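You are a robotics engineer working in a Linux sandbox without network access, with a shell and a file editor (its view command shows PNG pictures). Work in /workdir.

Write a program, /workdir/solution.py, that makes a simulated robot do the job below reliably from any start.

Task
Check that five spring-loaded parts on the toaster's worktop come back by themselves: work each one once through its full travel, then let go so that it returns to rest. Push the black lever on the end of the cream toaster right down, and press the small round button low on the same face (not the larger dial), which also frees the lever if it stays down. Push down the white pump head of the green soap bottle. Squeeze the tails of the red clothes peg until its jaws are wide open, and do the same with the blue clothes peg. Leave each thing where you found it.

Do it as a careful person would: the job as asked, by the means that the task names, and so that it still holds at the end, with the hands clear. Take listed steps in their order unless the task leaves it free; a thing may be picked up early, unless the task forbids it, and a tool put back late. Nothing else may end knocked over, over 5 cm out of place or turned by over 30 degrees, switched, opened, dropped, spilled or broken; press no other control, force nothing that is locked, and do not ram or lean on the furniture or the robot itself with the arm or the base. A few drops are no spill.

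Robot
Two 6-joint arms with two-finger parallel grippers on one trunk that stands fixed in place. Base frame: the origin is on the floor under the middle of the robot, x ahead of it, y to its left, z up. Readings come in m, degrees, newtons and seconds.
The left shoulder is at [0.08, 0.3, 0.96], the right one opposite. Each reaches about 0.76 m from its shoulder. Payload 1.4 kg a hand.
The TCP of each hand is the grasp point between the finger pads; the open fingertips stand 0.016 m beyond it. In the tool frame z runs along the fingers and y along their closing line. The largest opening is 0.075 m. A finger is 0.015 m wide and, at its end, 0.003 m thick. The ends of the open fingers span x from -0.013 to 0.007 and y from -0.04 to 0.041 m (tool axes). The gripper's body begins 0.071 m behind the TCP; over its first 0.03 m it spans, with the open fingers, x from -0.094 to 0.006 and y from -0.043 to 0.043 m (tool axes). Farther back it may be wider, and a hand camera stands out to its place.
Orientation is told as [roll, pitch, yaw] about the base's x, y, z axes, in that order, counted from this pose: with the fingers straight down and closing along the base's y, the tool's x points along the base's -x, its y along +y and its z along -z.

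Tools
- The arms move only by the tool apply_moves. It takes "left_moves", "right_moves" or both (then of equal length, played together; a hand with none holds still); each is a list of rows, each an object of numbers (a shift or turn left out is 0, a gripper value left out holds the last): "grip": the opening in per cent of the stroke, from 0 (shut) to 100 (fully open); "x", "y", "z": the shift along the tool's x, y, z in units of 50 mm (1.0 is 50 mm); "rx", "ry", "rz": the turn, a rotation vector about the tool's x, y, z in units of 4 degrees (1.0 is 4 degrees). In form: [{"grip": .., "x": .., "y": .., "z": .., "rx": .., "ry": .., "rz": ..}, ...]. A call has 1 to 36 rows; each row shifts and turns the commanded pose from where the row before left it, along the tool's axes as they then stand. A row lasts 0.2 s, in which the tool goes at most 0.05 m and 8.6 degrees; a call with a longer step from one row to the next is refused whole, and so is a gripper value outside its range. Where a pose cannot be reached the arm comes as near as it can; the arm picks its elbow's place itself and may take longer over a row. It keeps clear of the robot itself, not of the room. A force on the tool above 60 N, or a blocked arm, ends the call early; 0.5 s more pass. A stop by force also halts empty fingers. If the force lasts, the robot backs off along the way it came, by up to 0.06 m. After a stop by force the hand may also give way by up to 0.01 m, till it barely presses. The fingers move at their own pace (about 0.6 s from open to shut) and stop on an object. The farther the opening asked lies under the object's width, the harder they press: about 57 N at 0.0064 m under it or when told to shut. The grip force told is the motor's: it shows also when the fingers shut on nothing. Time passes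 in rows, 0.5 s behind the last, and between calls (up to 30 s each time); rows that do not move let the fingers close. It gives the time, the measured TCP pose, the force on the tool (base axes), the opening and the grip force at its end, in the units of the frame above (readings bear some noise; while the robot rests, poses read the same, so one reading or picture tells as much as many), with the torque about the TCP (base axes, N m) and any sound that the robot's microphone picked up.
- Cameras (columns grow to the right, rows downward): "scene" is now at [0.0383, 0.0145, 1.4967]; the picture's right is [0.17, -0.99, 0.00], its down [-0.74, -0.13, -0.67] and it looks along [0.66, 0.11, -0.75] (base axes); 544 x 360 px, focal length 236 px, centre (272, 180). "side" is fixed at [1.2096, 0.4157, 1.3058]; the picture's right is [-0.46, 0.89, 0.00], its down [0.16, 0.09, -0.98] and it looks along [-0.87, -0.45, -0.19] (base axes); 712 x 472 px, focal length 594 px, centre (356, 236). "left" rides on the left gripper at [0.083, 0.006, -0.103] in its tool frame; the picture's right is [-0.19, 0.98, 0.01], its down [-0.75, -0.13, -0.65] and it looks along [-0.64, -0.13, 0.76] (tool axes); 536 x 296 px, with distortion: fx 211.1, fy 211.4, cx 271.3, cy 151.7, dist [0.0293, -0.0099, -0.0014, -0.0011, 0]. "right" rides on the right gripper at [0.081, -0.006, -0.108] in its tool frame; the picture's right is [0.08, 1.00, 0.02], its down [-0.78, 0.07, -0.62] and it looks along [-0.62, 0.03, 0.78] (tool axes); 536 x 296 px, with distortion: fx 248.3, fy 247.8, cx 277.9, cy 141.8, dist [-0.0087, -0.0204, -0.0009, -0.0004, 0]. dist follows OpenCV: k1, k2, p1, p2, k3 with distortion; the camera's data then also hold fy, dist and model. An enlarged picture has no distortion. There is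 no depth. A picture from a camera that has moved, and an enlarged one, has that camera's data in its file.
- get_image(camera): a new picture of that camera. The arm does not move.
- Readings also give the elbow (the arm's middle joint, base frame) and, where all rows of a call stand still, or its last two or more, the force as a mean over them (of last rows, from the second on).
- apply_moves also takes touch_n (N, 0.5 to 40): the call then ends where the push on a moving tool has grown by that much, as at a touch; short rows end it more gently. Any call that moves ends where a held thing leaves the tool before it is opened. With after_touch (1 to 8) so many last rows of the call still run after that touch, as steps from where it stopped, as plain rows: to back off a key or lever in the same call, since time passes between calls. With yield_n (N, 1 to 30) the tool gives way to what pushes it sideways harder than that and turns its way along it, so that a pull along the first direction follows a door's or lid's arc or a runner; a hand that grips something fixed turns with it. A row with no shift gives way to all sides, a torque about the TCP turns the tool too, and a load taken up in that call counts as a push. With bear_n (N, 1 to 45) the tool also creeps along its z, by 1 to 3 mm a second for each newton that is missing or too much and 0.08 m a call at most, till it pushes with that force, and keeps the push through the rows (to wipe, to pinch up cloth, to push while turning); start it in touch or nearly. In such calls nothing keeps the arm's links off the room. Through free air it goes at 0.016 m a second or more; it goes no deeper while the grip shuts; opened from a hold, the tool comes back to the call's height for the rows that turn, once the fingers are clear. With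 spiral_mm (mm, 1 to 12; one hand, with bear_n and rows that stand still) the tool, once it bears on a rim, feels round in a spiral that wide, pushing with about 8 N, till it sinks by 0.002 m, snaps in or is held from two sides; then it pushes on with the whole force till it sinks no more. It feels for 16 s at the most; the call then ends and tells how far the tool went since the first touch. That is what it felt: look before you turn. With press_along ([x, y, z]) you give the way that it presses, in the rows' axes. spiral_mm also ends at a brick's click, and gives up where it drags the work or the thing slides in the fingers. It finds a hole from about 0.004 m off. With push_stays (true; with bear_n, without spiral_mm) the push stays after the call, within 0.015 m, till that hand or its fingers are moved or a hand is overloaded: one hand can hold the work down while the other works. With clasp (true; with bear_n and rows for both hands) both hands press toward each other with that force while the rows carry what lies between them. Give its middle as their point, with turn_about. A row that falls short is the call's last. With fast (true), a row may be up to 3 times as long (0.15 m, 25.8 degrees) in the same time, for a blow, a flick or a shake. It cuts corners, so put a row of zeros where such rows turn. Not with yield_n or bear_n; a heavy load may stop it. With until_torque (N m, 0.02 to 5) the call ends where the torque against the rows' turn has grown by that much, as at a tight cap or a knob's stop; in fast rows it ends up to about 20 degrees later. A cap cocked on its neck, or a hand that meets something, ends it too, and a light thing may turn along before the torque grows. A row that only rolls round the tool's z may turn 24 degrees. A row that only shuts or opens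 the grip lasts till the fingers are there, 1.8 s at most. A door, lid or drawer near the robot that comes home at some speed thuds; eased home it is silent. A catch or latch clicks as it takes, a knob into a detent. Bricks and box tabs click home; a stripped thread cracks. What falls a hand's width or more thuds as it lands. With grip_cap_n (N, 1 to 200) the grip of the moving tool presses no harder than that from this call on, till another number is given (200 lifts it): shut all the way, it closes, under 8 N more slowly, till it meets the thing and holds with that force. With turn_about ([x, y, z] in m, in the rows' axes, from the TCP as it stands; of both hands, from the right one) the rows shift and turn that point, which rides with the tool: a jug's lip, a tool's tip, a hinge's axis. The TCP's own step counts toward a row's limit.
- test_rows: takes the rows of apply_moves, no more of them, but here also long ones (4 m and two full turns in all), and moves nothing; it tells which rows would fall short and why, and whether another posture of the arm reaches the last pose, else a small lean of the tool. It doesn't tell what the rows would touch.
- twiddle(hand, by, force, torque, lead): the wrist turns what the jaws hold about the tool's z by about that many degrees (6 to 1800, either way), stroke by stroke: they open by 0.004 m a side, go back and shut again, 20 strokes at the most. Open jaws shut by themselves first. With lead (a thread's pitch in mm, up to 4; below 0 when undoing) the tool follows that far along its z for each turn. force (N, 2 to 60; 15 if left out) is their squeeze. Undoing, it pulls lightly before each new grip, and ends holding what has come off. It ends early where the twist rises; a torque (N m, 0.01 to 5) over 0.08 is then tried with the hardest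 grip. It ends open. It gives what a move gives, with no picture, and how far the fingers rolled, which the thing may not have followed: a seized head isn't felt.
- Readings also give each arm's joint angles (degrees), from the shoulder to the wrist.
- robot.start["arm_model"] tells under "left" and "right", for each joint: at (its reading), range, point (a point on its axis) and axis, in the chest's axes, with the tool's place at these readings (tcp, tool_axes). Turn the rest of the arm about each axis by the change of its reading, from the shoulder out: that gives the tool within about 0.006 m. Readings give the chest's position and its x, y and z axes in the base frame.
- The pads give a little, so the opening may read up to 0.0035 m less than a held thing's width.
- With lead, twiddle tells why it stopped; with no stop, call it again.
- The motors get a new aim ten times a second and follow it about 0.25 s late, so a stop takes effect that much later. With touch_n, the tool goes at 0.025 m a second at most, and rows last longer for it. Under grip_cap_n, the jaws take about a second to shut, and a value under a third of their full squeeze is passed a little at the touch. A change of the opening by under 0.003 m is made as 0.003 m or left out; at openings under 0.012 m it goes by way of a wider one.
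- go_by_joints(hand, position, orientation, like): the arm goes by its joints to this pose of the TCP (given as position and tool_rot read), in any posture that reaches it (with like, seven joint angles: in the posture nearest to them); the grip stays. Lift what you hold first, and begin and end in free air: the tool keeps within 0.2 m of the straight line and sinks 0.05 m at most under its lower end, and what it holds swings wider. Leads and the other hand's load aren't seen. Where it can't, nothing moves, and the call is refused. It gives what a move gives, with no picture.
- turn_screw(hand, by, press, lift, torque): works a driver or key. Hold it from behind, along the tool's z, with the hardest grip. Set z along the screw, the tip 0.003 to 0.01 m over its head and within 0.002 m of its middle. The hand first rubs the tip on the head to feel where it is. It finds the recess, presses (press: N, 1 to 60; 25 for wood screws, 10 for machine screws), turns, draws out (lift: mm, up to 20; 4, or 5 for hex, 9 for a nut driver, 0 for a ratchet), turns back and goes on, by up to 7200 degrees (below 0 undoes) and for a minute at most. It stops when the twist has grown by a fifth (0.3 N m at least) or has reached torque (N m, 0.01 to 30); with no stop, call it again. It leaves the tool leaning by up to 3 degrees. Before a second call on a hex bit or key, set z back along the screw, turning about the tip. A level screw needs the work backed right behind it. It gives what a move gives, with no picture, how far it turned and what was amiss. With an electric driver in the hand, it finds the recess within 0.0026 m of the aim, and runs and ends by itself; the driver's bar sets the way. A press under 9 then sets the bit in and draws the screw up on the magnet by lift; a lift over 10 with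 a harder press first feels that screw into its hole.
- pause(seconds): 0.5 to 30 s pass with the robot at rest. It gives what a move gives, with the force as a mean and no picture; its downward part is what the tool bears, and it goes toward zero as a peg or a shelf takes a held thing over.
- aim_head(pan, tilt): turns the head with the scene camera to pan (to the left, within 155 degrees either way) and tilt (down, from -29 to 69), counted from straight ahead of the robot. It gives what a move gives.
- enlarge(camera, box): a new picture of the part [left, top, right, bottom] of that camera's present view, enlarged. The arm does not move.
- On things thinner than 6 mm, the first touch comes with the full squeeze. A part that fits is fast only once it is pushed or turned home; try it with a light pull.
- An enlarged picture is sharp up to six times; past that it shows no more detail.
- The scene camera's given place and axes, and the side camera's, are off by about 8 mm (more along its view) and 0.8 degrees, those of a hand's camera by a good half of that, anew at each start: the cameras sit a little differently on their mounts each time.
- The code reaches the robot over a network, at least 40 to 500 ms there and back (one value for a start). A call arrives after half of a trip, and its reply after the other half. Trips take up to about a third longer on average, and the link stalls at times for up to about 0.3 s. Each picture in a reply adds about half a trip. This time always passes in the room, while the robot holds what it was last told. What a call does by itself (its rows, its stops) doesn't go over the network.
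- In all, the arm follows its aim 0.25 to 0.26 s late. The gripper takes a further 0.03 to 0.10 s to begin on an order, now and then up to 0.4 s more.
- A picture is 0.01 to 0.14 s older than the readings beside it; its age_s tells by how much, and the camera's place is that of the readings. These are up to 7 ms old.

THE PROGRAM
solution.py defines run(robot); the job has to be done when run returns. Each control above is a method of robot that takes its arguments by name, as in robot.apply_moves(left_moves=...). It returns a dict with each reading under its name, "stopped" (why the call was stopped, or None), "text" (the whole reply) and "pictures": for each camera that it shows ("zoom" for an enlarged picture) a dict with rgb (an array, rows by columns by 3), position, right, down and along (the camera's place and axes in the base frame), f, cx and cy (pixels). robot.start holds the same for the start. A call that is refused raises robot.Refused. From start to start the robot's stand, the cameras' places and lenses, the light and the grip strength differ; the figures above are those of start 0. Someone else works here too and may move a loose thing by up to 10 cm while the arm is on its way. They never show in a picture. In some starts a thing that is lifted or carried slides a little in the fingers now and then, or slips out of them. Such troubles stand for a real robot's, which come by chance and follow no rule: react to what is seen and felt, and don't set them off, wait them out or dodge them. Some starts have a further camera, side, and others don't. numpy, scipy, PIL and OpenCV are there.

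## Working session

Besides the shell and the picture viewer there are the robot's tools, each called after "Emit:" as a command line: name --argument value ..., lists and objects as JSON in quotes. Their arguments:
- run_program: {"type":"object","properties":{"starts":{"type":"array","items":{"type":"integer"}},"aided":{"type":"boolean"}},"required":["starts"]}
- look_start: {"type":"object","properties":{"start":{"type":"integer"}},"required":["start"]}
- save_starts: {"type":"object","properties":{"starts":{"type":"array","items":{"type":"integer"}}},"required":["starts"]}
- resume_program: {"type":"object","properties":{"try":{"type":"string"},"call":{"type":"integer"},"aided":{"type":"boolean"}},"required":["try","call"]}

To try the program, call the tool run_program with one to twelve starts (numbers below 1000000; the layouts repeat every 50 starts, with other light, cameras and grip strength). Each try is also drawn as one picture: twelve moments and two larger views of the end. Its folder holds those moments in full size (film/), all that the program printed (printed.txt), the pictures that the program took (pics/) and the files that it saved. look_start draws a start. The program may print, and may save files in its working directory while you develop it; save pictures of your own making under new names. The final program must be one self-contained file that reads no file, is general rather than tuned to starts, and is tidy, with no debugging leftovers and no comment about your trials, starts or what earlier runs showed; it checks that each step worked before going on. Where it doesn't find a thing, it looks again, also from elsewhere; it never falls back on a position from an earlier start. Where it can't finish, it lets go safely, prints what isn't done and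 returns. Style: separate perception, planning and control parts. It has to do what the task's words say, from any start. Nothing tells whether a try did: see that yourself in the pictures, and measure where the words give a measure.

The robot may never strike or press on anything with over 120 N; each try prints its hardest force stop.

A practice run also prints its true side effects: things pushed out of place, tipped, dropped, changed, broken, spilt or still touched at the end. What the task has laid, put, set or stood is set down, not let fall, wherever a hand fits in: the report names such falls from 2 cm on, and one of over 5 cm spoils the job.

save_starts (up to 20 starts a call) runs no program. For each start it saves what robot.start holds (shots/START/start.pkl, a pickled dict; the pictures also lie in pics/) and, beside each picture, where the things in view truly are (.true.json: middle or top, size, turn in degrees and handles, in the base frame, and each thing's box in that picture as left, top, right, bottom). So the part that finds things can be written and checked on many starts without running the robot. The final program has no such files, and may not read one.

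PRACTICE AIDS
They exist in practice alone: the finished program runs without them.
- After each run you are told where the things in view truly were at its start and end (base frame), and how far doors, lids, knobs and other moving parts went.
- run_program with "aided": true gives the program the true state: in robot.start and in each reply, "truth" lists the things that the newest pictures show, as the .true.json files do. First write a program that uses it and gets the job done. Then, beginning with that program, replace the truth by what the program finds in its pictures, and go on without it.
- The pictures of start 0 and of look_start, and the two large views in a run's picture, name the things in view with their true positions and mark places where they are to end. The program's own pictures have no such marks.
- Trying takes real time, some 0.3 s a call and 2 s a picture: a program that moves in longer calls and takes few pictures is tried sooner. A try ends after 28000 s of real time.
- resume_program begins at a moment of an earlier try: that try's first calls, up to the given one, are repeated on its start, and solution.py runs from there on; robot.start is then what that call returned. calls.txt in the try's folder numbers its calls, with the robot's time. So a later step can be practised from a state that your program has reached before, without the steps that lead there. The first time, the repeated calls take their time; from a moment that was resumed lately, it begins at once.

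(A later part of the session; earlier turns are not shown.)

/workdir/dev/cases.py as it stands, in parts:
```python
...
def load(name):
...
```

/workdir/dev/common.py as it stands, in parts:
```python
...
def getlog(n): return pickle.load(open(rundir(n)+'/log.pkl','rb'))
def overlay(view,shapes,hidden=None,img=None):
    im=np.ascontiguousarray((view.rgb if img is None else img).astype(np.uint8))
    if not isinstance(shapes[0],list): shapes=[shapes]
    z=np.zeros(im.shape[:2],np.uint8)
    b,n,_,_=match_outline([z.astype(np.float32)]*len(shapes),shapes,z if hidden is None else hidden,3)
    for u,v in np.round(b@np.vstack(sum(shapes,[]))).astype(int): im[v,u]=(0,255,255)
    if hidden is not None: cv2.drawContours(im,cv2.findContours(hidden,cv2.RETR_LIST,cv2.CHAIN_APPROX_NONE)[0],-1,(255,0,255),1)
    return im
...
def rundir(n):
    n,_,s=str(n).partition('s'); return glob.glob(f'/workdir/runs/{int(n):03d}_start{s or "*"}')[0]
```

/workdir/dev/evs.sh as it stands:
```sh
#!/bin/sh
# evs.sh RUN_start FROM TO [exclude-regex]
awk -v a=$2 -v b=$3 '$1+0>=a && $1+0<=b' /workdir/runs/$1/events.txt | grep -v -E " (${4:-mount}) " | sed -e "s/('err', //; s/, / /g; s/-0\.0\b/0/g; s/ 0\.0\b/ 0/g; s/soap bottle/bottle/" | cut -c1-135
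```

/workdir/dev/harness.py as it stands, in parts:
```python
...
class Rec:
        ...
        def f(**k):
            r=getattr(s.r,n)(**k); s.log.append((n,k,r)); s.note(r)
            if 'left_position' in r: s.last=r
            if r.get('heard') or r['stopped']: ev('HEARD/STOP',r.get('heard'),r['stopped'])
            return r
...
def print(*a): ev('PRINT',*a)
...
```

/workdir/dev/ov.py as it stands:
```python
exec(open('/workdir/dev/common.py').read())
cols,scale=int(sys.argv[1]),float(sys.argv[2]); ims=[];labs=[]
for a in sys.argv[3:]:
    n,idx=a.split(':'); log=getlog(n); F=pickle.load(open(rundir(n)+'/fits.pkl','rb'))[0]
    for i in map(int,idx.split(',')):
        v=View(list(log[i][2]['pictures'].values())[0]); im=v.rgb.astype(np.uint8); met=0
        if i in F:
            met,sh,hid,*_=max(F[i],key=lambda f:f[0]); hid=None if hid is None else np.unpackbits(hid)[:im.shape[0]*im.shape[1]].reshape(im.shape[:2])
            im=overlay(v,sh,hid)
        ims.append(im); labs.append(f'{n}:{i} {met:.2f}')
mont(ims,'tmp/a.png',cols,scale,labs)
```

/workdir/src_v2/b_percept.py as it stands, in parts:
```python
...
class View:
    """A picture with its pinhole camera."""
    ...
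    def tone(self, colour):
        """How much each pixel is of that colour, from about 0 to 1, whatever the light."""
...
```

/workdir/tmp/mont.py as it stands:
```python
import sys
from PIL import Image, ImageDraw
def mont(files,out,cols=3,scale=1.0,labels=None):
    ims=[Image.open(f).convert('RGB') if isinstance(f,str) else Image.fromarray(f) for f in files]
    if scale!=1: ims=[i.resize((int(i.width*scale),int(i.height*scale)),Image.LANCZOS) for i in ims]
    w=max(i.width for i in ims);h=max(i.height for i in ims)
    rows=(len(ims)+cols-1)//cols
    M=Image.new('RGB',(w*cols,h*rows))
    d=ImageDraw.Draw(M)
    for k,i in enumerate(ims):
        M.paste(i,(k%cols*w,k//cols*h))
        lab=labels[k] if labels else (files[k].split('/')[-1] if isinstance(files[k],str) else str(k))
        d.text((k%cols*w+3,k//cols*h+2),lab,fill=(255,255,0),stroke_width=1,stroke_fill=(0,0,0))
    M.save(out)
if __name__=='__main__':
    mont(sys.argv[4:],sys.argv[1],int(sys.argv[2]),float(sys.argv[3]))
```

```bash
cd /workdir && ls runs runs/012_start5 runs/012_start5/film; grep -rl -i "spill" runs/*/*.txt | head; sh dev/evs.sh 012_start5 0 175 'mount|head'
```

```text
runs:
002_start0
003_start0
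004_start0
006_start4
007_start4
008_start0
008_start11
008_start12
008_start2
008_start3
008_start5
008_start6
008_start7
008_start8
008_start9
009_start5
009_start9
010_start9
011_start9
012_start5
012_start9

runs/012_start5:
calls.txt
events.txt
film
film.png
fits.pkl
log.pkl
pics
printed.txt
solution.py

runs/012_start5/film:
00_0s.png
01_22s.png
02_51s.png
03_72s.png
04_101s.png
05_130s.png
06_174s.png
07_219s.png
08_271s.png
09_339s.png
10_447s.png
11_551s.png
 13 plan toaster 24.6 [-20 86 90] tipover 86 askew 3
 13 plan toaster 5.2 [-44 90 -90] tipover -90 askew 0
 14 grip right 0 41.4 rel [-21.2 -320.8 -1.1] [0 0 0 0 0]
 16 look toaster [0.94] [9.3 -0.8 -1.9 -0.3 0 -1.0]) off [0.3 -0.3 0.1 -1.3 1.2 -0.8] rel [-45.6 -59.0 72.2] trav -0.001
 17 go right miss [0.8 -2.4 0.7] rel [2.4 -0.9 22.7]
 18 look toaster [0.94] [10.9 -1.3 -1.5 -0.4 0 -1.0]) off [0.4 -0.3 0.1 -1.3 1.1 -0.8] rel [0.4 -1.4 21.8] trav -0.001
 19 go right miss [-0.7 0 2.5] rel [-0.4 -0.6 10.5]
 20 look toaster [0.94] [10.5 -0.8 -1.5 -0.4 0 -1.0]) off [0.4 -0.3 0.1 -1.4 1.1 -0.8] rel [0.5 -0.7 10.9] trav -0.001
 21 bear 0 rel [-0.4 0.3 2.4] F [-1.8 -1.1 1.4] [0 0 0 0 0]
 22 bear 2.0 rel [0.6 -0.2 2.3] F [-3.5 -2.8 0.6] [0 0 0 0 0]
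 23 bear 4.0 rel [-0.4 0.3 2.6] F [-0.3 -0.6 3.2] [0 0 0 0 0]
 24 bear 6.0 rel [-0.4 0.3 2.1] F [0.1 0.4 6.7] [0 0 0 0 0]
 25 bear 8.0 rel [-0.4 0.3 1.3] F [4.4 3.2 9.5] [0.0003 0 0 0 0]
 26 bear 10.0 rel [-0.4 0.3 -0.3] F [-3.2 -2.4 9.1] [0.0012 0 0 0 0]
 27 bear 12.0 rel [0.6 0 -8.3] F [-0.3 -1.3 10.7] [0.0086 0 0 0 0]
 28 bear 12.0 rel [0.6 -0.2 -10.8] F [-5.3 -3.7 12.5] [0.0107 0 0 0 0]
 29 bear 14.0 rel [-0.4 0.5 -17.1] F [-6.1 -4.9 13.8] [0.0167 0 0 0 0]
 30 bear 14.0 rel [-0.4 0.1 -19.0] F [3.3 3.0 13.6] [0.0196 0 0 0 0]
 31 bear 16.0 rel [-0.4 0.3 -23.6] F [-0.8 -0.8 15.9] [0.0228 0 0 0 0]
 32 look toaster [0.98 0.98] [10.4 -0.2 -1.6 -0.4 0 -0.4]) off [0.3 -0.4 0 -1.8 1.2 -0.9] rel [0.4 -0.4 -21.6] trav 0.0224
 33 bear 18.0 rel [-0.6 0.2 -29.2] F [-4.2 -2.3 17.6] [0.0304 0 0 0 0]
 34 bear 18.0 rel [0.3 -0.5 -31.6] F [-0.8 0.5 18.8] [0.0331 0 0 0 0]
 35 bear 20.2 rel [0.4 -0.2 -36.4] F [0.5 -0.6 20.1] [0.0375 0 0 0 0]
 36 bear 22.6 rel [0.3 -0.6 -44.2] F [-1.8 -1.5 20.8] [0.0435 0 0 0 0]
 37 bear 22.6 rel [-0.6 -0.1 -48.3] F [0.6 0.1 23.3] [0.0469 0 0 0 0]
 38 look toaster [1.0 1.0] [10.0 0.2 -1.7 -0.3 0 -0.2]) off [0.3 -0.5 -0.1 -2.4 1.3 -1.0] rel [0.2 -0.7 -45.9] trav 0.0467
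 39 bear 25.3 rel [0.2 -0.6 -54.5] F [0.3 0.4 23.7] [0.0541 0 0 0 0]
 40 bear 25.3 rel [-0.8 -0.4 -75.1] F [-0.5 -0.7 22.5] [0.0756 0 0 0 0]
 41 bear 25.3 rel [0.2 -0.8 -75.2] F [1.7 1.0 25.7] [0.0757 0 0 0 0]
 42 look toaster [1.0 1.0] [10.1 -0.2 -1.3 -0.3 0 -0.1]) off [0.3 -0.5 -0.1 -2.8 1.5 -1.1] rel [-0.3 -0.8 -74.8] trav 0.0756
 43 bear 28.3 rel [-0.2 -0.4 -80.8] F [1.8 1.3 27.9] [0.0759 0 0 0 0]
 44 bear 28.3 rel [-1.2 -0.1 -81.8] F [-2.2 -1.9 29.1] [0.0759 0 0 0 0]
 45 look toaster [1.0 1.0] [10.2 0.6 -2.7 -0.3 0 0]) off [0.3 -0.8 -0.3 -3.5 1.4 -1.5] rel [-0.3 -0.8 -74.9] trav 0.0759
 46 bear 25.8 rel [-0.3 -0.9 -73.6] F [-0.7 -0.9 25.6] [0.0758 0 0 0 0]
 47 bear 23.3 rel [-0.3 -0.8 -68.1] F [1.0 1.8 25.8] [0.0757 0 0 0 0]
 48 bear 20.8 rel [-0.4 -1.2 -67.2] F [1.9 1.1 21.2] [0.0756 0 0 0 0]
 49 bear 18.3 rel [-0.3 -0.6 -64.9] F [1.2 0.4 18.9] [0.0754 0 0 0 0]
 50 bear 15.8 rel [0.6 -1.2 -64.0] F [-3.1 -2.3 16.0] [0.0752 0 0 0 0]
 51 bear 13.3 rel [0.7 -0.9 -62.9] F [3.1 1.8 14.1] [0.0751 0 0 0 0]
 52 bear 10.8 rel [-0.4 -0.9 -62.5] F [-1.2 -0.9 10.4] [0.0749 0 0 0 0]
 53 bear 8.3 rel [0.7 -0.9 -62.4] F [-1.3 -0.2 8.9] [0.0748 0 0 0 0]
 54 bear 5.8 rel [0.6 -1.5 -61.4] F [-0.2 0.2 7.1] [0.0745 0 0 0 0]
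 55 bear 3.3 rel [0.6 -1.5 -61.3] F [3.3 3.3 3.8] [0.0745 0 0 0 0]
 56 bear 0.8 rel [0.6 -1.3 -59.9] F [-5.4 -3.0 0.9] [0.0743 0 0 0 0]
 57 bear 0 rel [0.6 -1.1 -59.6] F [0.5 0 0.6] [0.0754 0 0 0 0]
 57 PRINT toaster lever: (np.float64(0.07591525093307756) np.float64(0.07494522462973752) 28.32334848)
 58 go right miss [-0.3 0.3 -3.3] rel [-0.4 -0.1 16.7]
 59 go right miss [0.3 -0.2 -2.7] rel [-30.9 -38.9 67.3]
 66 plan toaster 1.6 [-30 75 -75] tipover -69 askew -19
 66 plan toaster 1.3 [-30 75 -75] tipover -69 askew -19
 67 grip right 0 41.9 rel [-28.7 -355.5 118.2] [0.0754 0 0 0 0]
 69 look toaster [1.0] [7.6 0.1 -6.2 0.4 0 -0.7]) off [0.5 -0.3 0.5 0 0.5 0.8] rel [-90.3 -37.1 33.6] trav 0.0747
 70 go right miss [-0.9 -0.4 0.1] rel [-22.3 -0.9 0.1]
 71 look toaster [0.9] [9.3 -0.5 -5.1 0.2 0 -0.7]) off [0.6 -0.2 0.5 -0.4 0.9 0.4] rel [-24.5 -2.2 -0.4] trav 0.0747
 72 go right miss [-0.3 -0.7 0.9] rel [-5.6 -0.7 0.9]
 73 look toaster [0.89] [9.4 0 -4.6 -0.1 0 -0.7]) off [0.6 -0.2 0.5 -0.8 1.0 0.2] rel [-5.5 -0.8 1.1] trav 0.0747
 74 bear 0 rel [-2.5 0.9 1.2] F [-7.8 -2.9 0.8] [0.0754 0 0 0 0]
 75 bear 1.0 rel [-1.6 0.7 1.4] F [-3.7 1.0 1.5] [0.0754 0 0 0 0]
 76 bear 2.0 rel [-0.6 0.2 1.4] F [-2.6 2.3 0.1] [0.0754 0.0003 0 0 0]
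 77 HEARD/STOP pop None
 77 bear 3.0 rel [0.4 0 1.0] F [-0.9 4.6 1.1] [0 0.0006 0 0 0]
 78 HEARD/STOP click None
 78 bear 4.0 rel [0.7 0 1.3] F [1.6 8.1 1.1] [0 0.001 0 0 0]
 79 bear 6.0 rel [2.5 -0.3 1.4] F [-9.2 2.8 -1.0] [0 0.0014 0 0 0]
 80 look toaster [0.99 0.71] [9.8 0.1 -2.6 -0.7 0 0.8]) off [0.8 0 0.5 -2.0 1.0 -0.6] rel [1.1 1.7 1.0] trav 0.0008
 80 PRINT toaster button: 5.0
 81 bear 3.5 rel [-1.5 2.0 0.5] F [-0.9 5.1 -0.5] [0 0.0007 0 0 0]
 82 bear 1.0 rel [-3.6 2.5 1.0] F [-4.5 -0.7 -1.5] [0 0 0 0 0]
 83 bear 0 rel [-4.8 1.6 1.4] F [-6.5 -4.0 -0.7] [0 0 0 0 0]
 84 go right miss [-2.0 0.6 -7.5] rel [-21.7 -1.2 -7.5]
 85 go right miss [1.1 1.8 -3.3] rel [-81.4 -22.5 36.7]
 92 plan bottle 19.2 [-64 86 -90] tipover -86 askew -1
 92 plan bottle 29.1 [4 90 -90] tipover -90 askew 0
 93 grip left 0 38.0 rel [32.4 -428.7 -3.3] [0 0 0 0 0]
 95 look bottle [0.96] [-4.2 -4.0 -5.9 1.4 0 -1.0]) off [-0.1 1.1 0.9 4.2 1.2 -0.6] rel [-1.4 -37.5 22.1] trav -0.001
 96 go left miss [-0.7 -0.2 3.5] rel [0.6 -0.3 25.5]
 97 look bottle [0.69] [-1.8 -5.9 -8.2 1.3 0 -1.0]) off [-0.2 1.0 1.1 6.5 1.7 -0.8] rel [-0.3 -3.8 22.3] trav -0.001
 98 go left miss [0.0 0.6 4.1] rel [-0.4 -0.4 12.1]
 99 look bottle [0.68] [-1.8 -5.8 -9.5 1.3 0 -1.0]) off [-0.1 0.9 1.1 7.5 1.9 -1.2] rel [-0.2 -0.4 10.8] trav -0.001
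100 bear 0 rel [-1.8 -0.5 0.8] F [-0.7 -0.2 2.1] [0 0 0 0 0]
101 bear 2.0 rel [-1.1 0 0.8] F [-1.9 -0.1 0.6] [0 0 0 0 0]
102 bear 4.0 rel [-1.2 0.3 -1.1] F [7.5 -1.4 4.8] [0 0 0.0018 0 0]
103 bear 6.0 rel [-0.7 -0.3 -6.8] F [-4.5 2.0 4.7] [0 0 0.0058 0 0]
104 bear 8.0 rel [-1.6 -0.9 -11.4] F [2.0 0.4 8.3] [0 0 0.0083 0 0]
105 look bottle [0.65 0.69] [-1.8 -5.4 -8.7 1.3 0 8.3]) off [-0.1 0.9 1.0 6.3 1.7 -1.4] rel [0.3 0.5 -7.8] trav 0.0083
106 bear 10.0 rel [-0.9 -0.1 -11.9] F [-0.6 -0.4 9.1] [0 0 0.012 0 0]
107 look bottle [0.67 0.67] [-1.9 -4.9 -9.1 1.3 0 8.6]) off [0 0.7 0.9 5.8 1.5 -1.1] rel [0.3 0.1 -8.0] trav 0.0086
108 bear 12.0 rel [-0.8 -0.4 -14.4] F [-7.7 1.5 9.9] [0 0 0.0157 0 0]
109 bear 12.0 rel [-0.3 -0.9 -14.8] F [0.8 1.1 12.3] [0 0 0.0159 0 0]
110 look bottle [0.68 0.68] [-2.1 -4.4 -9.0 1.3 0 12.5]) off [0 0.7 0.8 5.2 1.4 -1.0] rel [0.3 -0.3 -12.0] trav 0.0125
111 bear 14.0 rel [-0.3 0.3 -13.8] F [-2.0 0.9 13.6] [0 0 0.016 0 0]
112 look bottle [0.7 0.68] [-1.1 -4.5 -7.7 1.2 0 16.5]) off [0 0.8 0.9 4.9 1.3 -1.0] rel [0.3 -0.1 -16.2] trav 0.0165
113 bear 16.0 rel [0.5 -0.7 -16.8] F [-5.3 0.1 13.5] [0 0 0.016 0 0]
114 look bottle [0.67 0.67] [-1.9 -4.5 -8.7 1.3 0 12.4]) off [0 0.6 0.7 4.6 1.2 -0.8] rel [0.4 -0.5 -12.0] trav 0.0124
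115 bear 18.0 rel [-0.1 -0.2 -13.4] F [-5.8 0.8 17.1] [0 0 0.016 0 0]
116 look bottle [0.65 0.65] [-1.8 -4.5 -8.8 1.3 0 12.4]) off [0 0.6 0.7 4.5 1.1 -0.7] rel [0.3 -0.5 -12.2] trav 0.0124
117 bear 20.2 rel [1.2 0.2 -15.4] F [-0.3 0.3 20.4] [0 0 0.016 0 0]
118 look bottle [0.68 0.68] [-2.0 -5.3 -9.5 1.3 0 12.6]) off [-0.1 0.4 0.6 4.3 1.1 -0.8] rel [0.2 -0.5 -12.4] trav 0.0126
119 bear 22.6 rel [-0.2 -0.2 -14.3] F [-6.9 1.0 20.8] [0 0 0.016 0 0]
120 look bottle [0.7 0.67] [-1.5 -5.2 -8.6 1.3 0 16.7]) off [0 0.5 0.7 4.2 1.0 -0.9] rel [0.3 -0.3 -16.5] trav 0.0167
121 bear 25.3 rel [-0.3 0 -21.2] F [0.3 0.4 23.9] [0 0 0.016 0 0]
122 look bottle [0.64 0.65] [-1.8 -5.4 -10.8 1.4 0 12.2]) off [-0.1 0.1 0.4 3.9 0.9 -0.6] rel [0.2 -0.7 -12.0] trav 0.0122
123 bear 28.0 rel [0.7 0.4 -16.9] F [-3.2 1.0 26.7] [0 0 0.016 0 0]
124 look bottle [0.67 0.67] [-1.8 -6.0 -12.2 1.4 0 12.1]) off [-0.1 -0.1 0.3 3.9 0.9 -0.6] rel [0.1 -0.5 -12.0] trav 0.0121
125 bear 25.5 rel [0.6 -0.9 -10.5] F [-2.7 1.6 26.2] [0 0 0.016 0 0]
126 bear 23.0 rel [0.5 -0.6 -9.0] F [-7.6 2.0 22.1] [0 0 0.016 0 0]
127 bear 20.5 rel [0.5 -1.9 -1.3] F [-1.6 1.4 21.4] [0 0 0.016 0 0]
128 bear 18.0 rel [1.2 -1.2 2.2] F [-6.2 2.0 17.8] [0 0 0.016 0 0]
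129 bear 15.5 rel [0.9 -0.6 5.1] F [-5.5 1.4 14.8] [0 0 0.016 0 0]
130 bear 13.0 rel [0.8 -1.5 6.3] F [1.6 -0.1 13.2] [0 0 0.016 0 0]
131 bear 10.5 rel [1.6 -1.6 8.3] F [-7.0 0.9 9.7] [0 0 0.0152 0 0]
132 bear 8.0 rel [1.6 -1.7 11.8] F [-5.2 1.2 8.8] [0 0 0.0132 0 0]
133 bear 5.5 rel [1.4 -1.7 17.5] F [1.0 -0.2 7.3] [0 0 0.009 0 0]
134 bear 3.0 rel [1.1 -2.8 26.4] F [4.4 -0.1 4.2] [0 0 0.0015 0 0]
135 bear 0.5 rel [3.0 -2.1 29.2] F [-7.7 1.5 -0.2] [0 0 0 0 0]
136 bear 0 rel [1.4 -1.0 30.2] F [-14.1 1.8 -1.3] [0 0 0 0 0]
136 PRINT soap pump: it does not go right down
137 go left miss [-1.8 1.1 4.8] rel [0.5 -2.1 24.8]
138 go left miss [2.3 1.3 -9.2] rel [-1.5 -34.7 40.8]
145 plan bottle 19.2 [-64 86 -90] tipover -86 askew -1
145 plan bottle 29.4 [4 90 -90] tipover -90 askew 0
146 grip left 0 38.0 rel [60.4 -452.8 -27.0] [0 0 0 0 0]
148 look bottle [0.97] [-14.3 -5.3 -12.2 2.3 0 -1.0]) off [-0.1 0.7 1.0 8.3 -0.3 -2.5] rel [1.1 -38.1 55.2] trav -0.001
149 go left miss [1.3 0.1 0.8] rel [-1.0 0.8 22.8]
150 look bottle [0.67] [-15.4 -6.4 -12.7 2.4 0 -1.0]) off [-0.1 0.8 1.1 9.3 -0.5 -1.5] rel [-2.1 0.1 19.6] trav -0.001
151 go left miss [0.3 0.5 -2.9] rel [-0.6 -0.1 5.1]
152 look bottle [0.69] [-14.7 -5.5 -13.0 2.4 0 -1.0]) off [-0.1 0.7 1.1 9.4 -0.3 -1.9] rel [0.4 0.4 5.8] trav -0.001
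153 bear 0 rel [0 -0.4 0.9] F [-1.4 0.1 1.0] [0 0 0 0 0]
154 bear 2.0 rel [-0.1 -0.3 -1.1] F [-7.0 1.2 0.7] [0 0 0 0 0]
155 bear 4.0 rel [-1.3 -0.6 -4.6] F [1.0 0.1 3.5] [0 0 0.0022 0 0]
156 bear 6.0 rel [-0.1 -0.2 -8.5] F [-3.5 1.5 5.2] [0 0 0.0058 0 0]
157 look bottle [0.61 0.62] [-14.3 -4.8 -12.6 2.3 0 2.7]) off [0 0.6 0.9 7.9 -0.5 -2.1] rel [1.3 0.2 -2.2] trav 0.0027
158 bear 8.0 rel [-1.4 -0.4 -5.7] F [-8.7 1.7 5.0] [0 0 0.008 0 0]
159 bear 10.0 rel [-0.3 0 -10.7] F [2.6 0.3 10.2] [0 0 0.0123 0 0]
160 look bottle [0.59 0.61] [-13.4 -4.4 -11.6 2.3 0 9.8]) off [0 0.6 0.8 7.1 -0.8 -2.0] rel [1.4 -0.2 -9.3] trav 0.0098
161 bear 12.0 rel [1.0 0 -14.7] F [-8.2 2.2 10.2] [0 0 0.0151 0 0]
162 look bottle [0.58 0.6] [-11.8 -4.8 -10.9 2.2 0 11.4]) off [0 0.5 0.7 5.8 -1.1 -2.0] rel [2.5 -1.6 -10.6] trav 0.0114
163 bear 14.0 rel [1.5 -1.9 -12.5] F [-6.5 1.9 14.3] [0 0 0.016 0 0]
164 look bottle [0.62 0.61] [-12.3 -4.3 -10.5 2.2 0 12.5]) off [0 0.5 0.7 5.5 -1.1 -1.6] rel [1.5 -1.0 -12.0] trav 0.0125
165 bear 16.0 rel [2.3 -0.4 -12.6] F [-2.3 1.0 15.9] [0 0 0.016 0 0]
166 look bottle [0.6 0.61] [-11.0 -5.7 -8.7 2.2 0 12.7]) off [0 0.6 0.7 4.3 -1.7 -1.8] rel [3.0 -2.9 -12.1] trav 0.0127
167 bear 18.0 rel [3.5 -1.7 -13.1] F [-5.8 1.6 17.8] [0 0 0.016 0 0]
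168 look bottle [0.58 0.58] [-11.3 -6.6 -9.2 2.2 0 12.4]) off [-0.1 0.5 0.6 4.4 -1.7 -1.3] rel [2.1 -2.3 -11.7] trav 0.0124
169 bear 20.2 rel [1.8 -2.4 -14.6] F [-5.7 2.2 18.1] [0 0 0.016 0 0]
170 look bottle [0.61 0.62] [-11.2 -5.8 -10.4 2.1 0 12.1]) off [-0.1 0.3 0.6 4.6 -1.3 -1.3] rel [1.7 -1.5 -11.8] trav 0.0121
171 bear 22.6 rel [1.6 -1.3 -14.9] F [-6.0 1.8 21.5] [0 0 0.016 0 0]
172 look bottle [0.63 0.62] [-10.3 -6.3 -9.9 2.1 0 12.5]) off [-0.1 0.3 0.5 3.8 -1.5 -1.4] rel [2.4 -2.5 -12.1] trav 0.0125
173 bear 25.3 rel [1.3 -1.2 -18.4] F [0.4 0.5 26.3] [0 0 0.016 0 0]
174 bear 25.3 rel [1.7 -1.9 -18.7] F [1.7 0.4 24.6] [0 0 0.016 0 0]
175 look bottle [0.6 0.61] [-10.2 -6.7 -10.5 3.1 0 13.0]) off [-0.1 0 0.3 3.1 -1.8 -1.4] rel [3.0 -3.4 -12.6] trav 0.013
```

View /workdir/runs/012_start5/film.png

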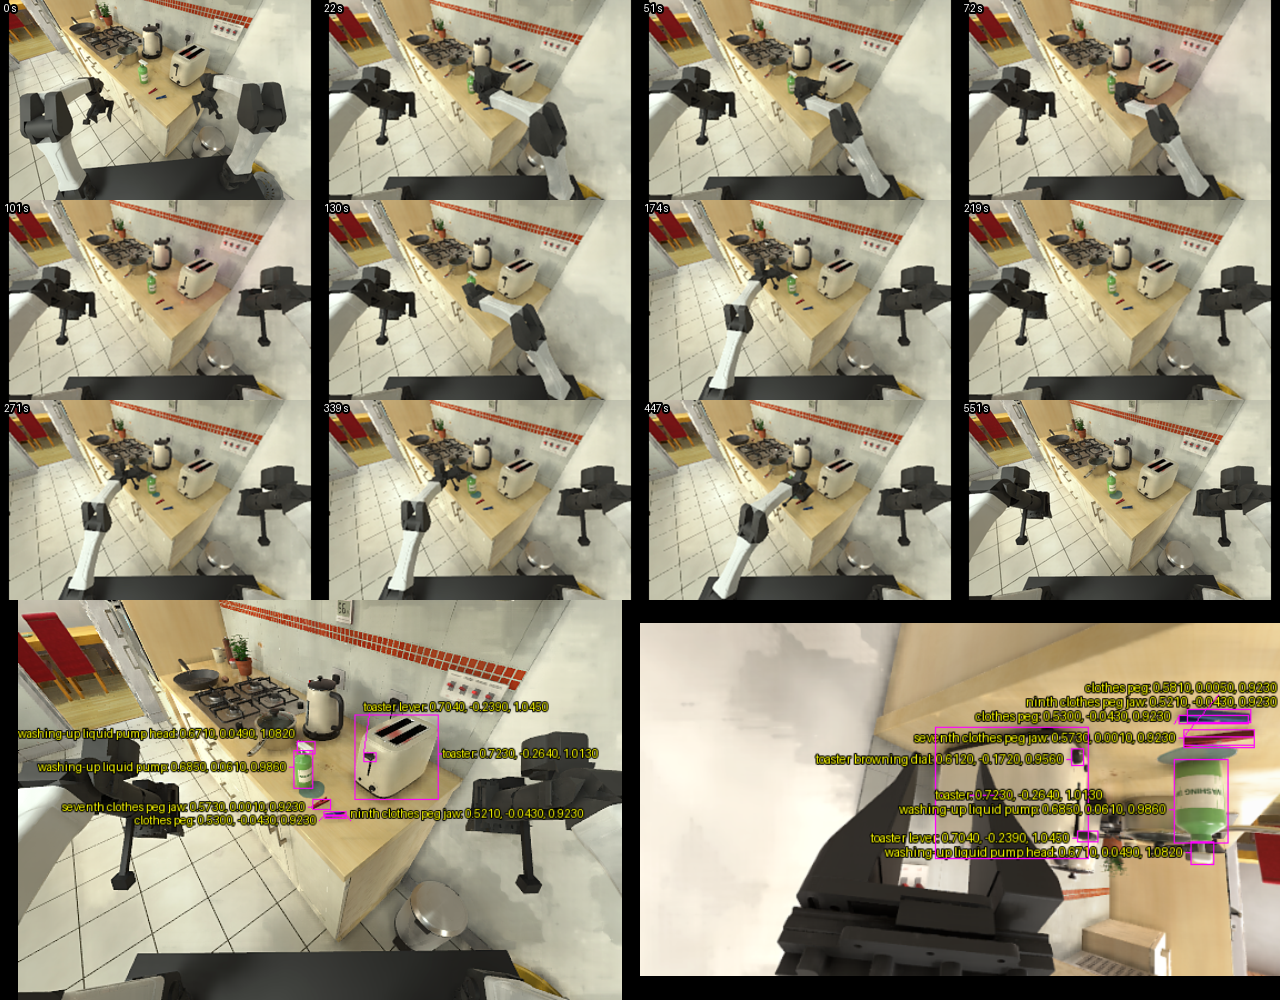

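```bash
cd /workdir && python3 dev/ov.py 3 0.6 012s5:95,99,107,112,114,148; grep -E "PRINT|plan" runs/012_start5/events.txt | tail -22; echo;  grep -E "PRINT|plan" runs/012_start9/events.txt
```

```text
198 plan soap bottle 19.2 [-64, 86, -90] tipover -86 askew -1
198 plan soap bottle 29.7 [4, 90, -90] tipover -90 askew 0
226 PRINT soap pump: (np.float64(0.013544093822140023), np.float64(0.013182272114198756), 14.0)
235 plan red peg 3.0 [-43, 41, 12] tipover 8 askew 0
235 plan red peg 9.0 [-19, 43, 24] tipover 16 askew -14
240 PRINT red peg: the red peg is not where it was seen
249 plan red peg 3.0 [-43, 41, 12] tipover 8 askew 0
249 plan red peg 9.0 [-19, 43, 24] tipover 16 askew -14
265 PRINT red peg: the red peg is not where it was seen
274 plan red peg 3.0 [-43, 41, 12] tipover 8 askew 0
274 plan red peg 9.0 [-19, 43, 24] tipover 16 askew -14
289 PRINT red peg: the red peg is not where it was seen
298 plan blue peg 2.2 [-71, 40, 0] tipover 0 askew -5
298 plan blue peg 1.8 [83, 20, -12] tipover -4 askew -10
317 PRINT blue peg: the blue peg is not where it was seen
326 plan blue peg 2.5 [-76, 40, 6] tipover 4 askew -5
326 plan blue peg 0.8 [90, 28, 0] tipover 0 askew -5
331 PRINT blue peg: the blue peg is not where it was seen
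339 plan blue peg 2.5 [-76, 40, 6] tipover 4 askew -5
339 plan blue peg 0.8 [90, 28, 0] tipover 0 askew -5
344 PRINT blue peg: the blue peg is not where it was seen
347 PRINT Not done: red peg, blue peg

 13 plan toaster 21.7 [-4, 86, 90] tipover 86 askew 3
 13 plan toaster 5.6 [-36, 90, -90] tipover -90 askew 0
 43 PRINT toaster lever: (np.float64(0.0759631357136543), np.float64(0.0751152793873584), 14.0)
 52 plan toaster 1.0 [-30, 70, -75] tipover -65 askew -22
 52 plan toaster 1.4 [-20, 70, -90] tipover -70 askew -19
 62 PRINT toaster button: 1.0
 72 plan soap bottle 6.9 [-72, 86, -90] tipover -86 askew -4
 72 plan soap bottle 22.0 [8, 86, -90] tipover -86 askew 0
110 PRINT soap pump: the left arm stopped: stopped in row 7 (left hand): the arm was blocked (hand on something outside); the commanded pose is now the measured one
119 plan soap bottle 7.0 [-72, 86, -90] tipover -86 askew -4
119 plan soap bottle 21.6 [8, 86, -90] tipover -86 askew 0
152 PRINT soap pump: the left arm stopped: stopped in row 7 (left hand): the arm was blocked (hand on something outside); the commanded pose is now the measured one
161 plan soap bottle 7.0 [-72, 86, -90] tipover -86 askew -4
161 plan soap bottle 21.3 [4, 90, -90] tipover -90 askew 0
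195 PRINT soap pump: the left arm stopped: stopped in row 7 (left hand): the arm was blocked (hand on something outside); the commanded pose is now the measured one
204 plan red peg 1.9 [-55, 9, 27] tipover 4 askew 0
204 plan red peg 1.3 [93, 36, -7] tipover -4 askew 0
219 PRINT red peg: the red peg is not where it was seen
228 plan red peg 1.9 [-57, 9, 27] tipover 4 askew 0
228 plan red peg 1.1 [92, 36, 0] tipover 0 askew -5
245 PRINT red peg: the red peg is not where it was seen
254 plan red peg 2.2 [-58, 9, 27] tipover 4 askew -5
254 plan red peg 0.9 [91, 36, 0] tipover 0 askew 0
270 PRINT red peg: the red peg is not where it was seen
279 plan blue peg 1.4 [-2, 32, 0] tipover 0 askew 0
279 plan blue peg 1.4 [-2, 16, 0] tipover 0 askew 0
296 PRINT blue peg: the blue peg is not where it was seen
305 plan blue peg 1.4 [-1, 32, 0] tipover 0 askew 0
305 plan blue peg 1.4 [-1, 16, 0] tipover 0 askew 0
322 PRINT blue peg: (np.float64(17.016250293003157), 0.0074)
326 PRINT Not done: soap pump, red peg
```

View /workdir/tmp/a.png

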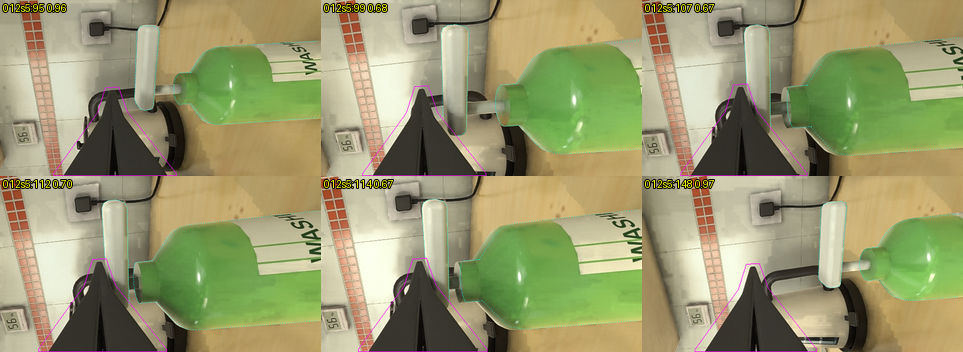

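```bash
cd /workdir && python3 dev/ov.py 2 1.1 012s5:99,114 012s9:80,104; sh dev/evs.sh 012_start9 72 111 'mount|head'
```

```text
 72 plan bottle 6.9 [-72 86 -90] tipover -86 askew -4
 72 plan bottle 22.0 [8 86 -90] tipover -86 askew 0
 73 grip left 0 42.1 rel [-185.6 -182.9 -4.1] [0 0 0 0 0]
 75 look bottle [0.9] [3.8 -10.9 -4.9 1.0 0 -0.8]) off [-0.1 -1.1 0.4 1.6 -0.5 2.0] rel [-41.7 -70.0 57.6] trav -0.0008
 76 go left miss [-0.5 0.1 1.1] rel [-0.1 -0.5 23.1]
 77 look bottle [0.5] [2.5 -8.7 -3.1 0.9 0 -0.8]) off [0.0 -0.8 0.5 1.6 0 1.6] rel [2.6 2.5 17.1] trav -0.0008
 78 go left miss [-0.5 -0.2 -0.8] rel [0.1 -0.5 7.2]
 79 look bottle [0.67] [2.2 -6.9 -2.7 0.8 0 -0.8]) off [0.1 -0.7 0.5 1.5 -0.2 1.9] rel [2.5 -1.1 7.1] trav -0.0008
 80 go left miss [-0.2 -1.7 2.7] rel [1.7 -0.3 10.7]
 81 look bottle [0.62] [2.0 -6.8 -2.1 0.9 0 -0.8]) off [0.1 -0.7 0.5 1.2 -0.7 1.8] rel [2.0 -1.2 10.5] trav -0.0008
 82 go left miss [-0.8 -2.0 2.4] rel [2.0 -0.9 10.4]
 83 look bottle [0.63] [2.0 -7.0 -1.9 0.8 0 -0.8]) off [0.1 -0.7 0.5 1.0 -0.8 1.9] rel [1.6 -1.3 10.6] trav -0.0008
 84 go left miss [-1.1 -1.7 2.6] rel [1.6 -1.3 10.6]
 85 look bottle [0.6] [1.5 -7.1 -1.4 0.8 0 -0.8]) off [0.1 -0.7 0.5 0.7 -1.2 1.9] rel [1.5 -1.6 10.5] trav -0.0008
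 86 bear 0 rel [0.6 0.5 2.5] F [0.2 -0.1 2.0] [0 0 0 0 0]
 87 bear 2.0 rel [0.5 0.2 2.6] F [-1.2 -0.1 1.4] [0 0 0 0 0]
 88 bear 4.0 rel [0.5 0 2.5] F [-2.4 -1.4 3.5] [0 0 0 0 0]
 89 bear 6.0 rel [0.5 0.8 1.3] F [-1.1 -1.5 5.9] [0 0 0 0 0]
 90 bear 8.0 rel [0.5 1.0 1.0] F [1.0 0.9 9.1] [0 0 0 0 0]
 91 bear 10.0 rel [0.5 0.8 0.3] F [-1.6 -1.1 10.6] [0 0 0.0001 0 0]
 92 bear 12.0 rel [0.5 1.3 -1.5] F [0.3 0.2 12.9] [0 0 0.0011 0 0]
 93 bear 14.0 rel [0.5 1.5 -2.6] F [0.8 -1.0 14.1] [0 0 0.0023 0 0]
 94 bear 16.0 rel [0.5 1.9 -4.9] F [2.7 0.1 16.7] [0 0 0.0038 0 0]
 95 bear 18.0 rel [0.5 1.5 -5.8] F [-1.7 -1.5 18.0] [0 0 0.0046 0 0]
 96 bear 20.2 rel [0.5 1.6 -9.1] F [0.5 -0.6 19.6] [0 0 0.0065 0 0]
 97 look bottle [0.65 0.66] [2.1 -6.8 -2.9 -0.2 0 6.7]) off [0.1 -0.9 0.4 0.7 -1.1 2.0] rel [0.7 1.1 -4.7] trav 0.0067
 98 bear 22.6 rel [-0.1 1.1 -6.5] F [-3.7 -0.4 21.6] [0 0 0.0078 0 0]
 99 bear 25.3 rel [0.7 0.6 -10.3] F [0.6 -0.8 25.6] [0 0 0.0091 0 0]
100 look bottle [0.68 0.69] [1.8 -7.0 -3.5 -0.2 0 7.4]) off [0.1 -1.0 0.3 0.4 -1.3 2.0] rel [0.5 0.5 -7.6] trav 0.0074
101 bear 28.3 rel [0.4 1.4 -13.5] F [2.3 -0.5 27.1] [0 0 0.0102 0 0]
102 look bottle [0.71 0.72] [1.2 -7.6 -4.3 -0.1 0 8.6]) off [0.0 -1.2 0.1 -0.3 -2.1 1.9] rel [-0.1 0.1 -8.6] trav 0.0086
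103 bear 31.7 rel [-0.1 0.3 -12.3] F [-0.3 -0.2 31.0] [0 0 0.0129 0 0]
104 look bottle [0.71 0.71] [0.1 -8.6 -4.5 0 0 8.6]) off [0.0 -1.3 0 -1.0 -3.3 2.1] rel [-1.0 -1.5 -8.2] trav 0.0086
105 bear 35.5 rel [0.6 -1.4 -11.4] F [3.8 1.7 34.6] [0 0 0.0148 0 0]
106 look bottle [0.68 0.69] [-1.2 -10.4 -4.2 0.1 0 10.3]) off [0 -1.3 -0.1 -1.4 -4.0 2.2] rel [-1.7 -1.6 -10.2] trav 0.0103
107 bear 39.8 rel [-1.7 -1.4 -12.9] F [2.6 1.2 38.9] [0 0 0.016 0 0]
108 look bottle [0.73 0.72] [-1.8 -10.9 -4.2 0.3 0 11.4]) off [0 -1.4 -0.1 -1.7 -4.7 2.1] rel [-2.1 -2.3 -11.3] trav 0.0114
109 HEARD/STOP None stopped in row 7 (left hand): the arm was blocked (hand on something outside); the commanded pose is now the measur
110 bear 44.6 rel [-5.4 -9.7 20.4] F [-2.0 -0.5 -1.3] [0 0 0 0 0]
110 PRINT soap pump: the left arm stopped: stopped in row 7 (left hand): the arm was blocked (hand on something outside); the commanded
111 go left miss [-0.2 1.2 1.2] rel [-1.2 -0.1 21.2]Traceback (most recent call last):
  File "/workdir/dev/ov.py", line 6, in <module>
    v=View(list(log[i][2]['pictures'].values())[0]); im=v.rgb.astype(np.uint8); met=0
           ~~~~~~~~~~~~~~~~~~~~~~~~~~~~~~~~~~~~^^^
IndexError: list index out of range
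```

View /workdir/tmp/a.png

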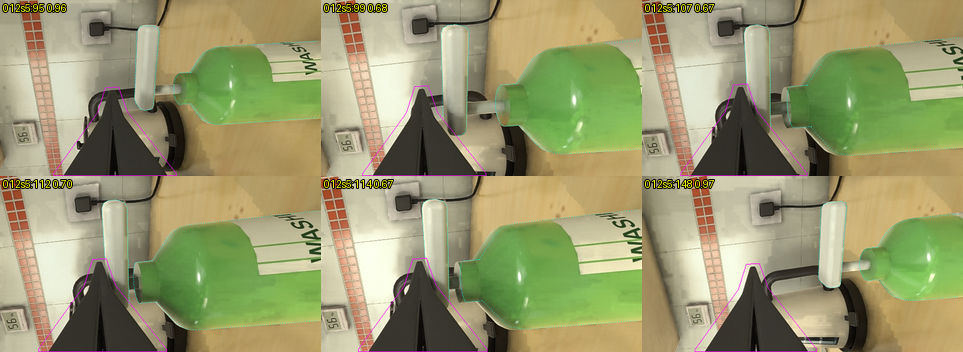

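```bash
cd /workdir && python3 dev/ov.py 2 1.2 012s5:99,114 012s9:79,108; cat tmp/blk.py
```

```text
exec(open('/workdir/dev/common.py').read())
d='runs/'+sys.argv[1]; log=pickle.load(open(d+'/log.pkl','rb')); D=pickle.load(open(d+'/fits.pkl','rb'))[1]
for i,s,pace,aim,mot,lags in D:
    if int(sys.argv[2])<=i<=int(sys.argv[3]):
        m=ArmModel(log[0][2],s); pa,Ra=m.pose(aim); pm,Rm=m.pose(mot)
        print(i,len(log[i][1][s+'_moves']),'lag',((aim-mot)/DEG).round(1),'q',(mot/DEG).round(),'dist',round(np.linalg.norm(pa-pm)*1e3),'rot',round(np.linalg.norm(rotation_vector(Ra@Rm.T))/DEG,1),log[i][2]['stopped'] or '')
```

View /workdir/tmp/a.png

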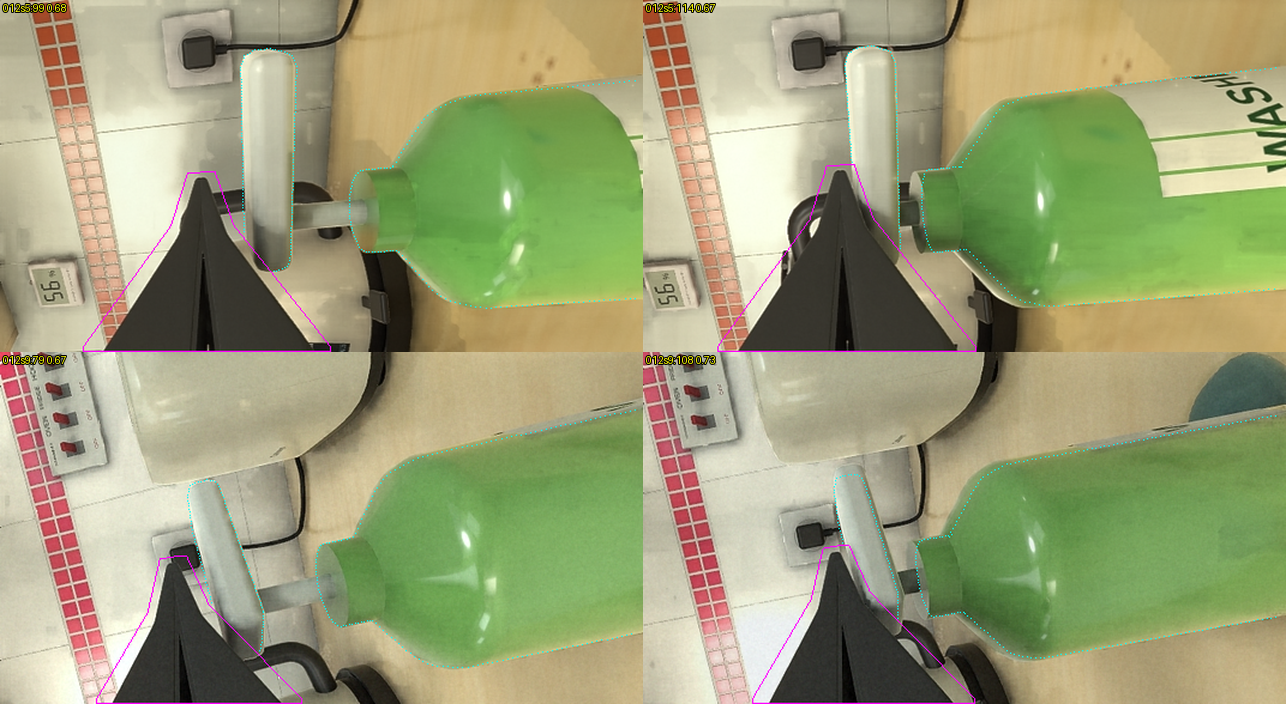

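```bash
cd /workdir && python3 tmp/blk.py 012_start9 103 110; cat > tmp/t1.py <<'E'
exec(open('/workdir/dev/common.py').read())
ims=[]
for n,i in (('12s5',114),('12s9',108)):
    log=getlog(n); v=View(list(log[i][2]['pictures'].values())[0]); F=pickle.load(open(rundir(n)+'/fits.pkl','rb'))[0]
    met,sh,hid,g,r=max(F[i],key=lambda f:f[0]); print(v.size,v.focal,(r-g)*1e3)
    t=np.clip((v.tone('green')+.3)/1.3,0,1)*255; im=np.repeat(t[...,None],3,2)
    ims.append(overlay(v,sh,None,im)[40:280,140:400])
mont(ims,'tmp/a.png',2,2.2,['',''])
E
python3 tmp/t1.py
```

```text
103 7 lag [-0.  10.7  7.  11.3  8.5 -8.7] q [ -5.  39.  81. -11.  16.  73.] dist 160 rot 22.8 
105 7 lag [ 0.  11.4  8.1 12.7 10.4 -9.6] q [ -4.  39.  82. -10.  18.  73.] dist 178 rot 25.7 
107 7 lag [  0.4  12.6   9.6  14.1  12.2 -10.5] q [ -4.  39.  82. -10.  18.  73.] dist 201 rot 29.5 
[536 294] 372.3 [-0.753  0.007 -0.926  1.089  0.     2.368 -0.031 -3.396 -2.264 -5.455 -1.92   3.621]
[536 294] 349.7 [ -0.666  -0.543  -0.035   2.584   0.     -1.467   0.017  -0.678  -1.095  -5.576 -10.656  -1.055]Traceback (most recent call last):
  File "/workdir/tmp/blk.py", line 6, in <module>
    print(i,len(log[i][1][s+'_moves']),'lag',((aim-mot)/DEG).round(1),'q',(mot/DEG).round(),'dist',round(np.linalg.norm(pa-pm)*1e3),'rot',round(np.linalg.norm(rotation_vector(Ra@Rm.T))/DEG,1),log[i][2]['stopped'] or '')
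                ~~~~~~~~~^^^^^^^^^^^^
KeyError: 'left_moves'
```

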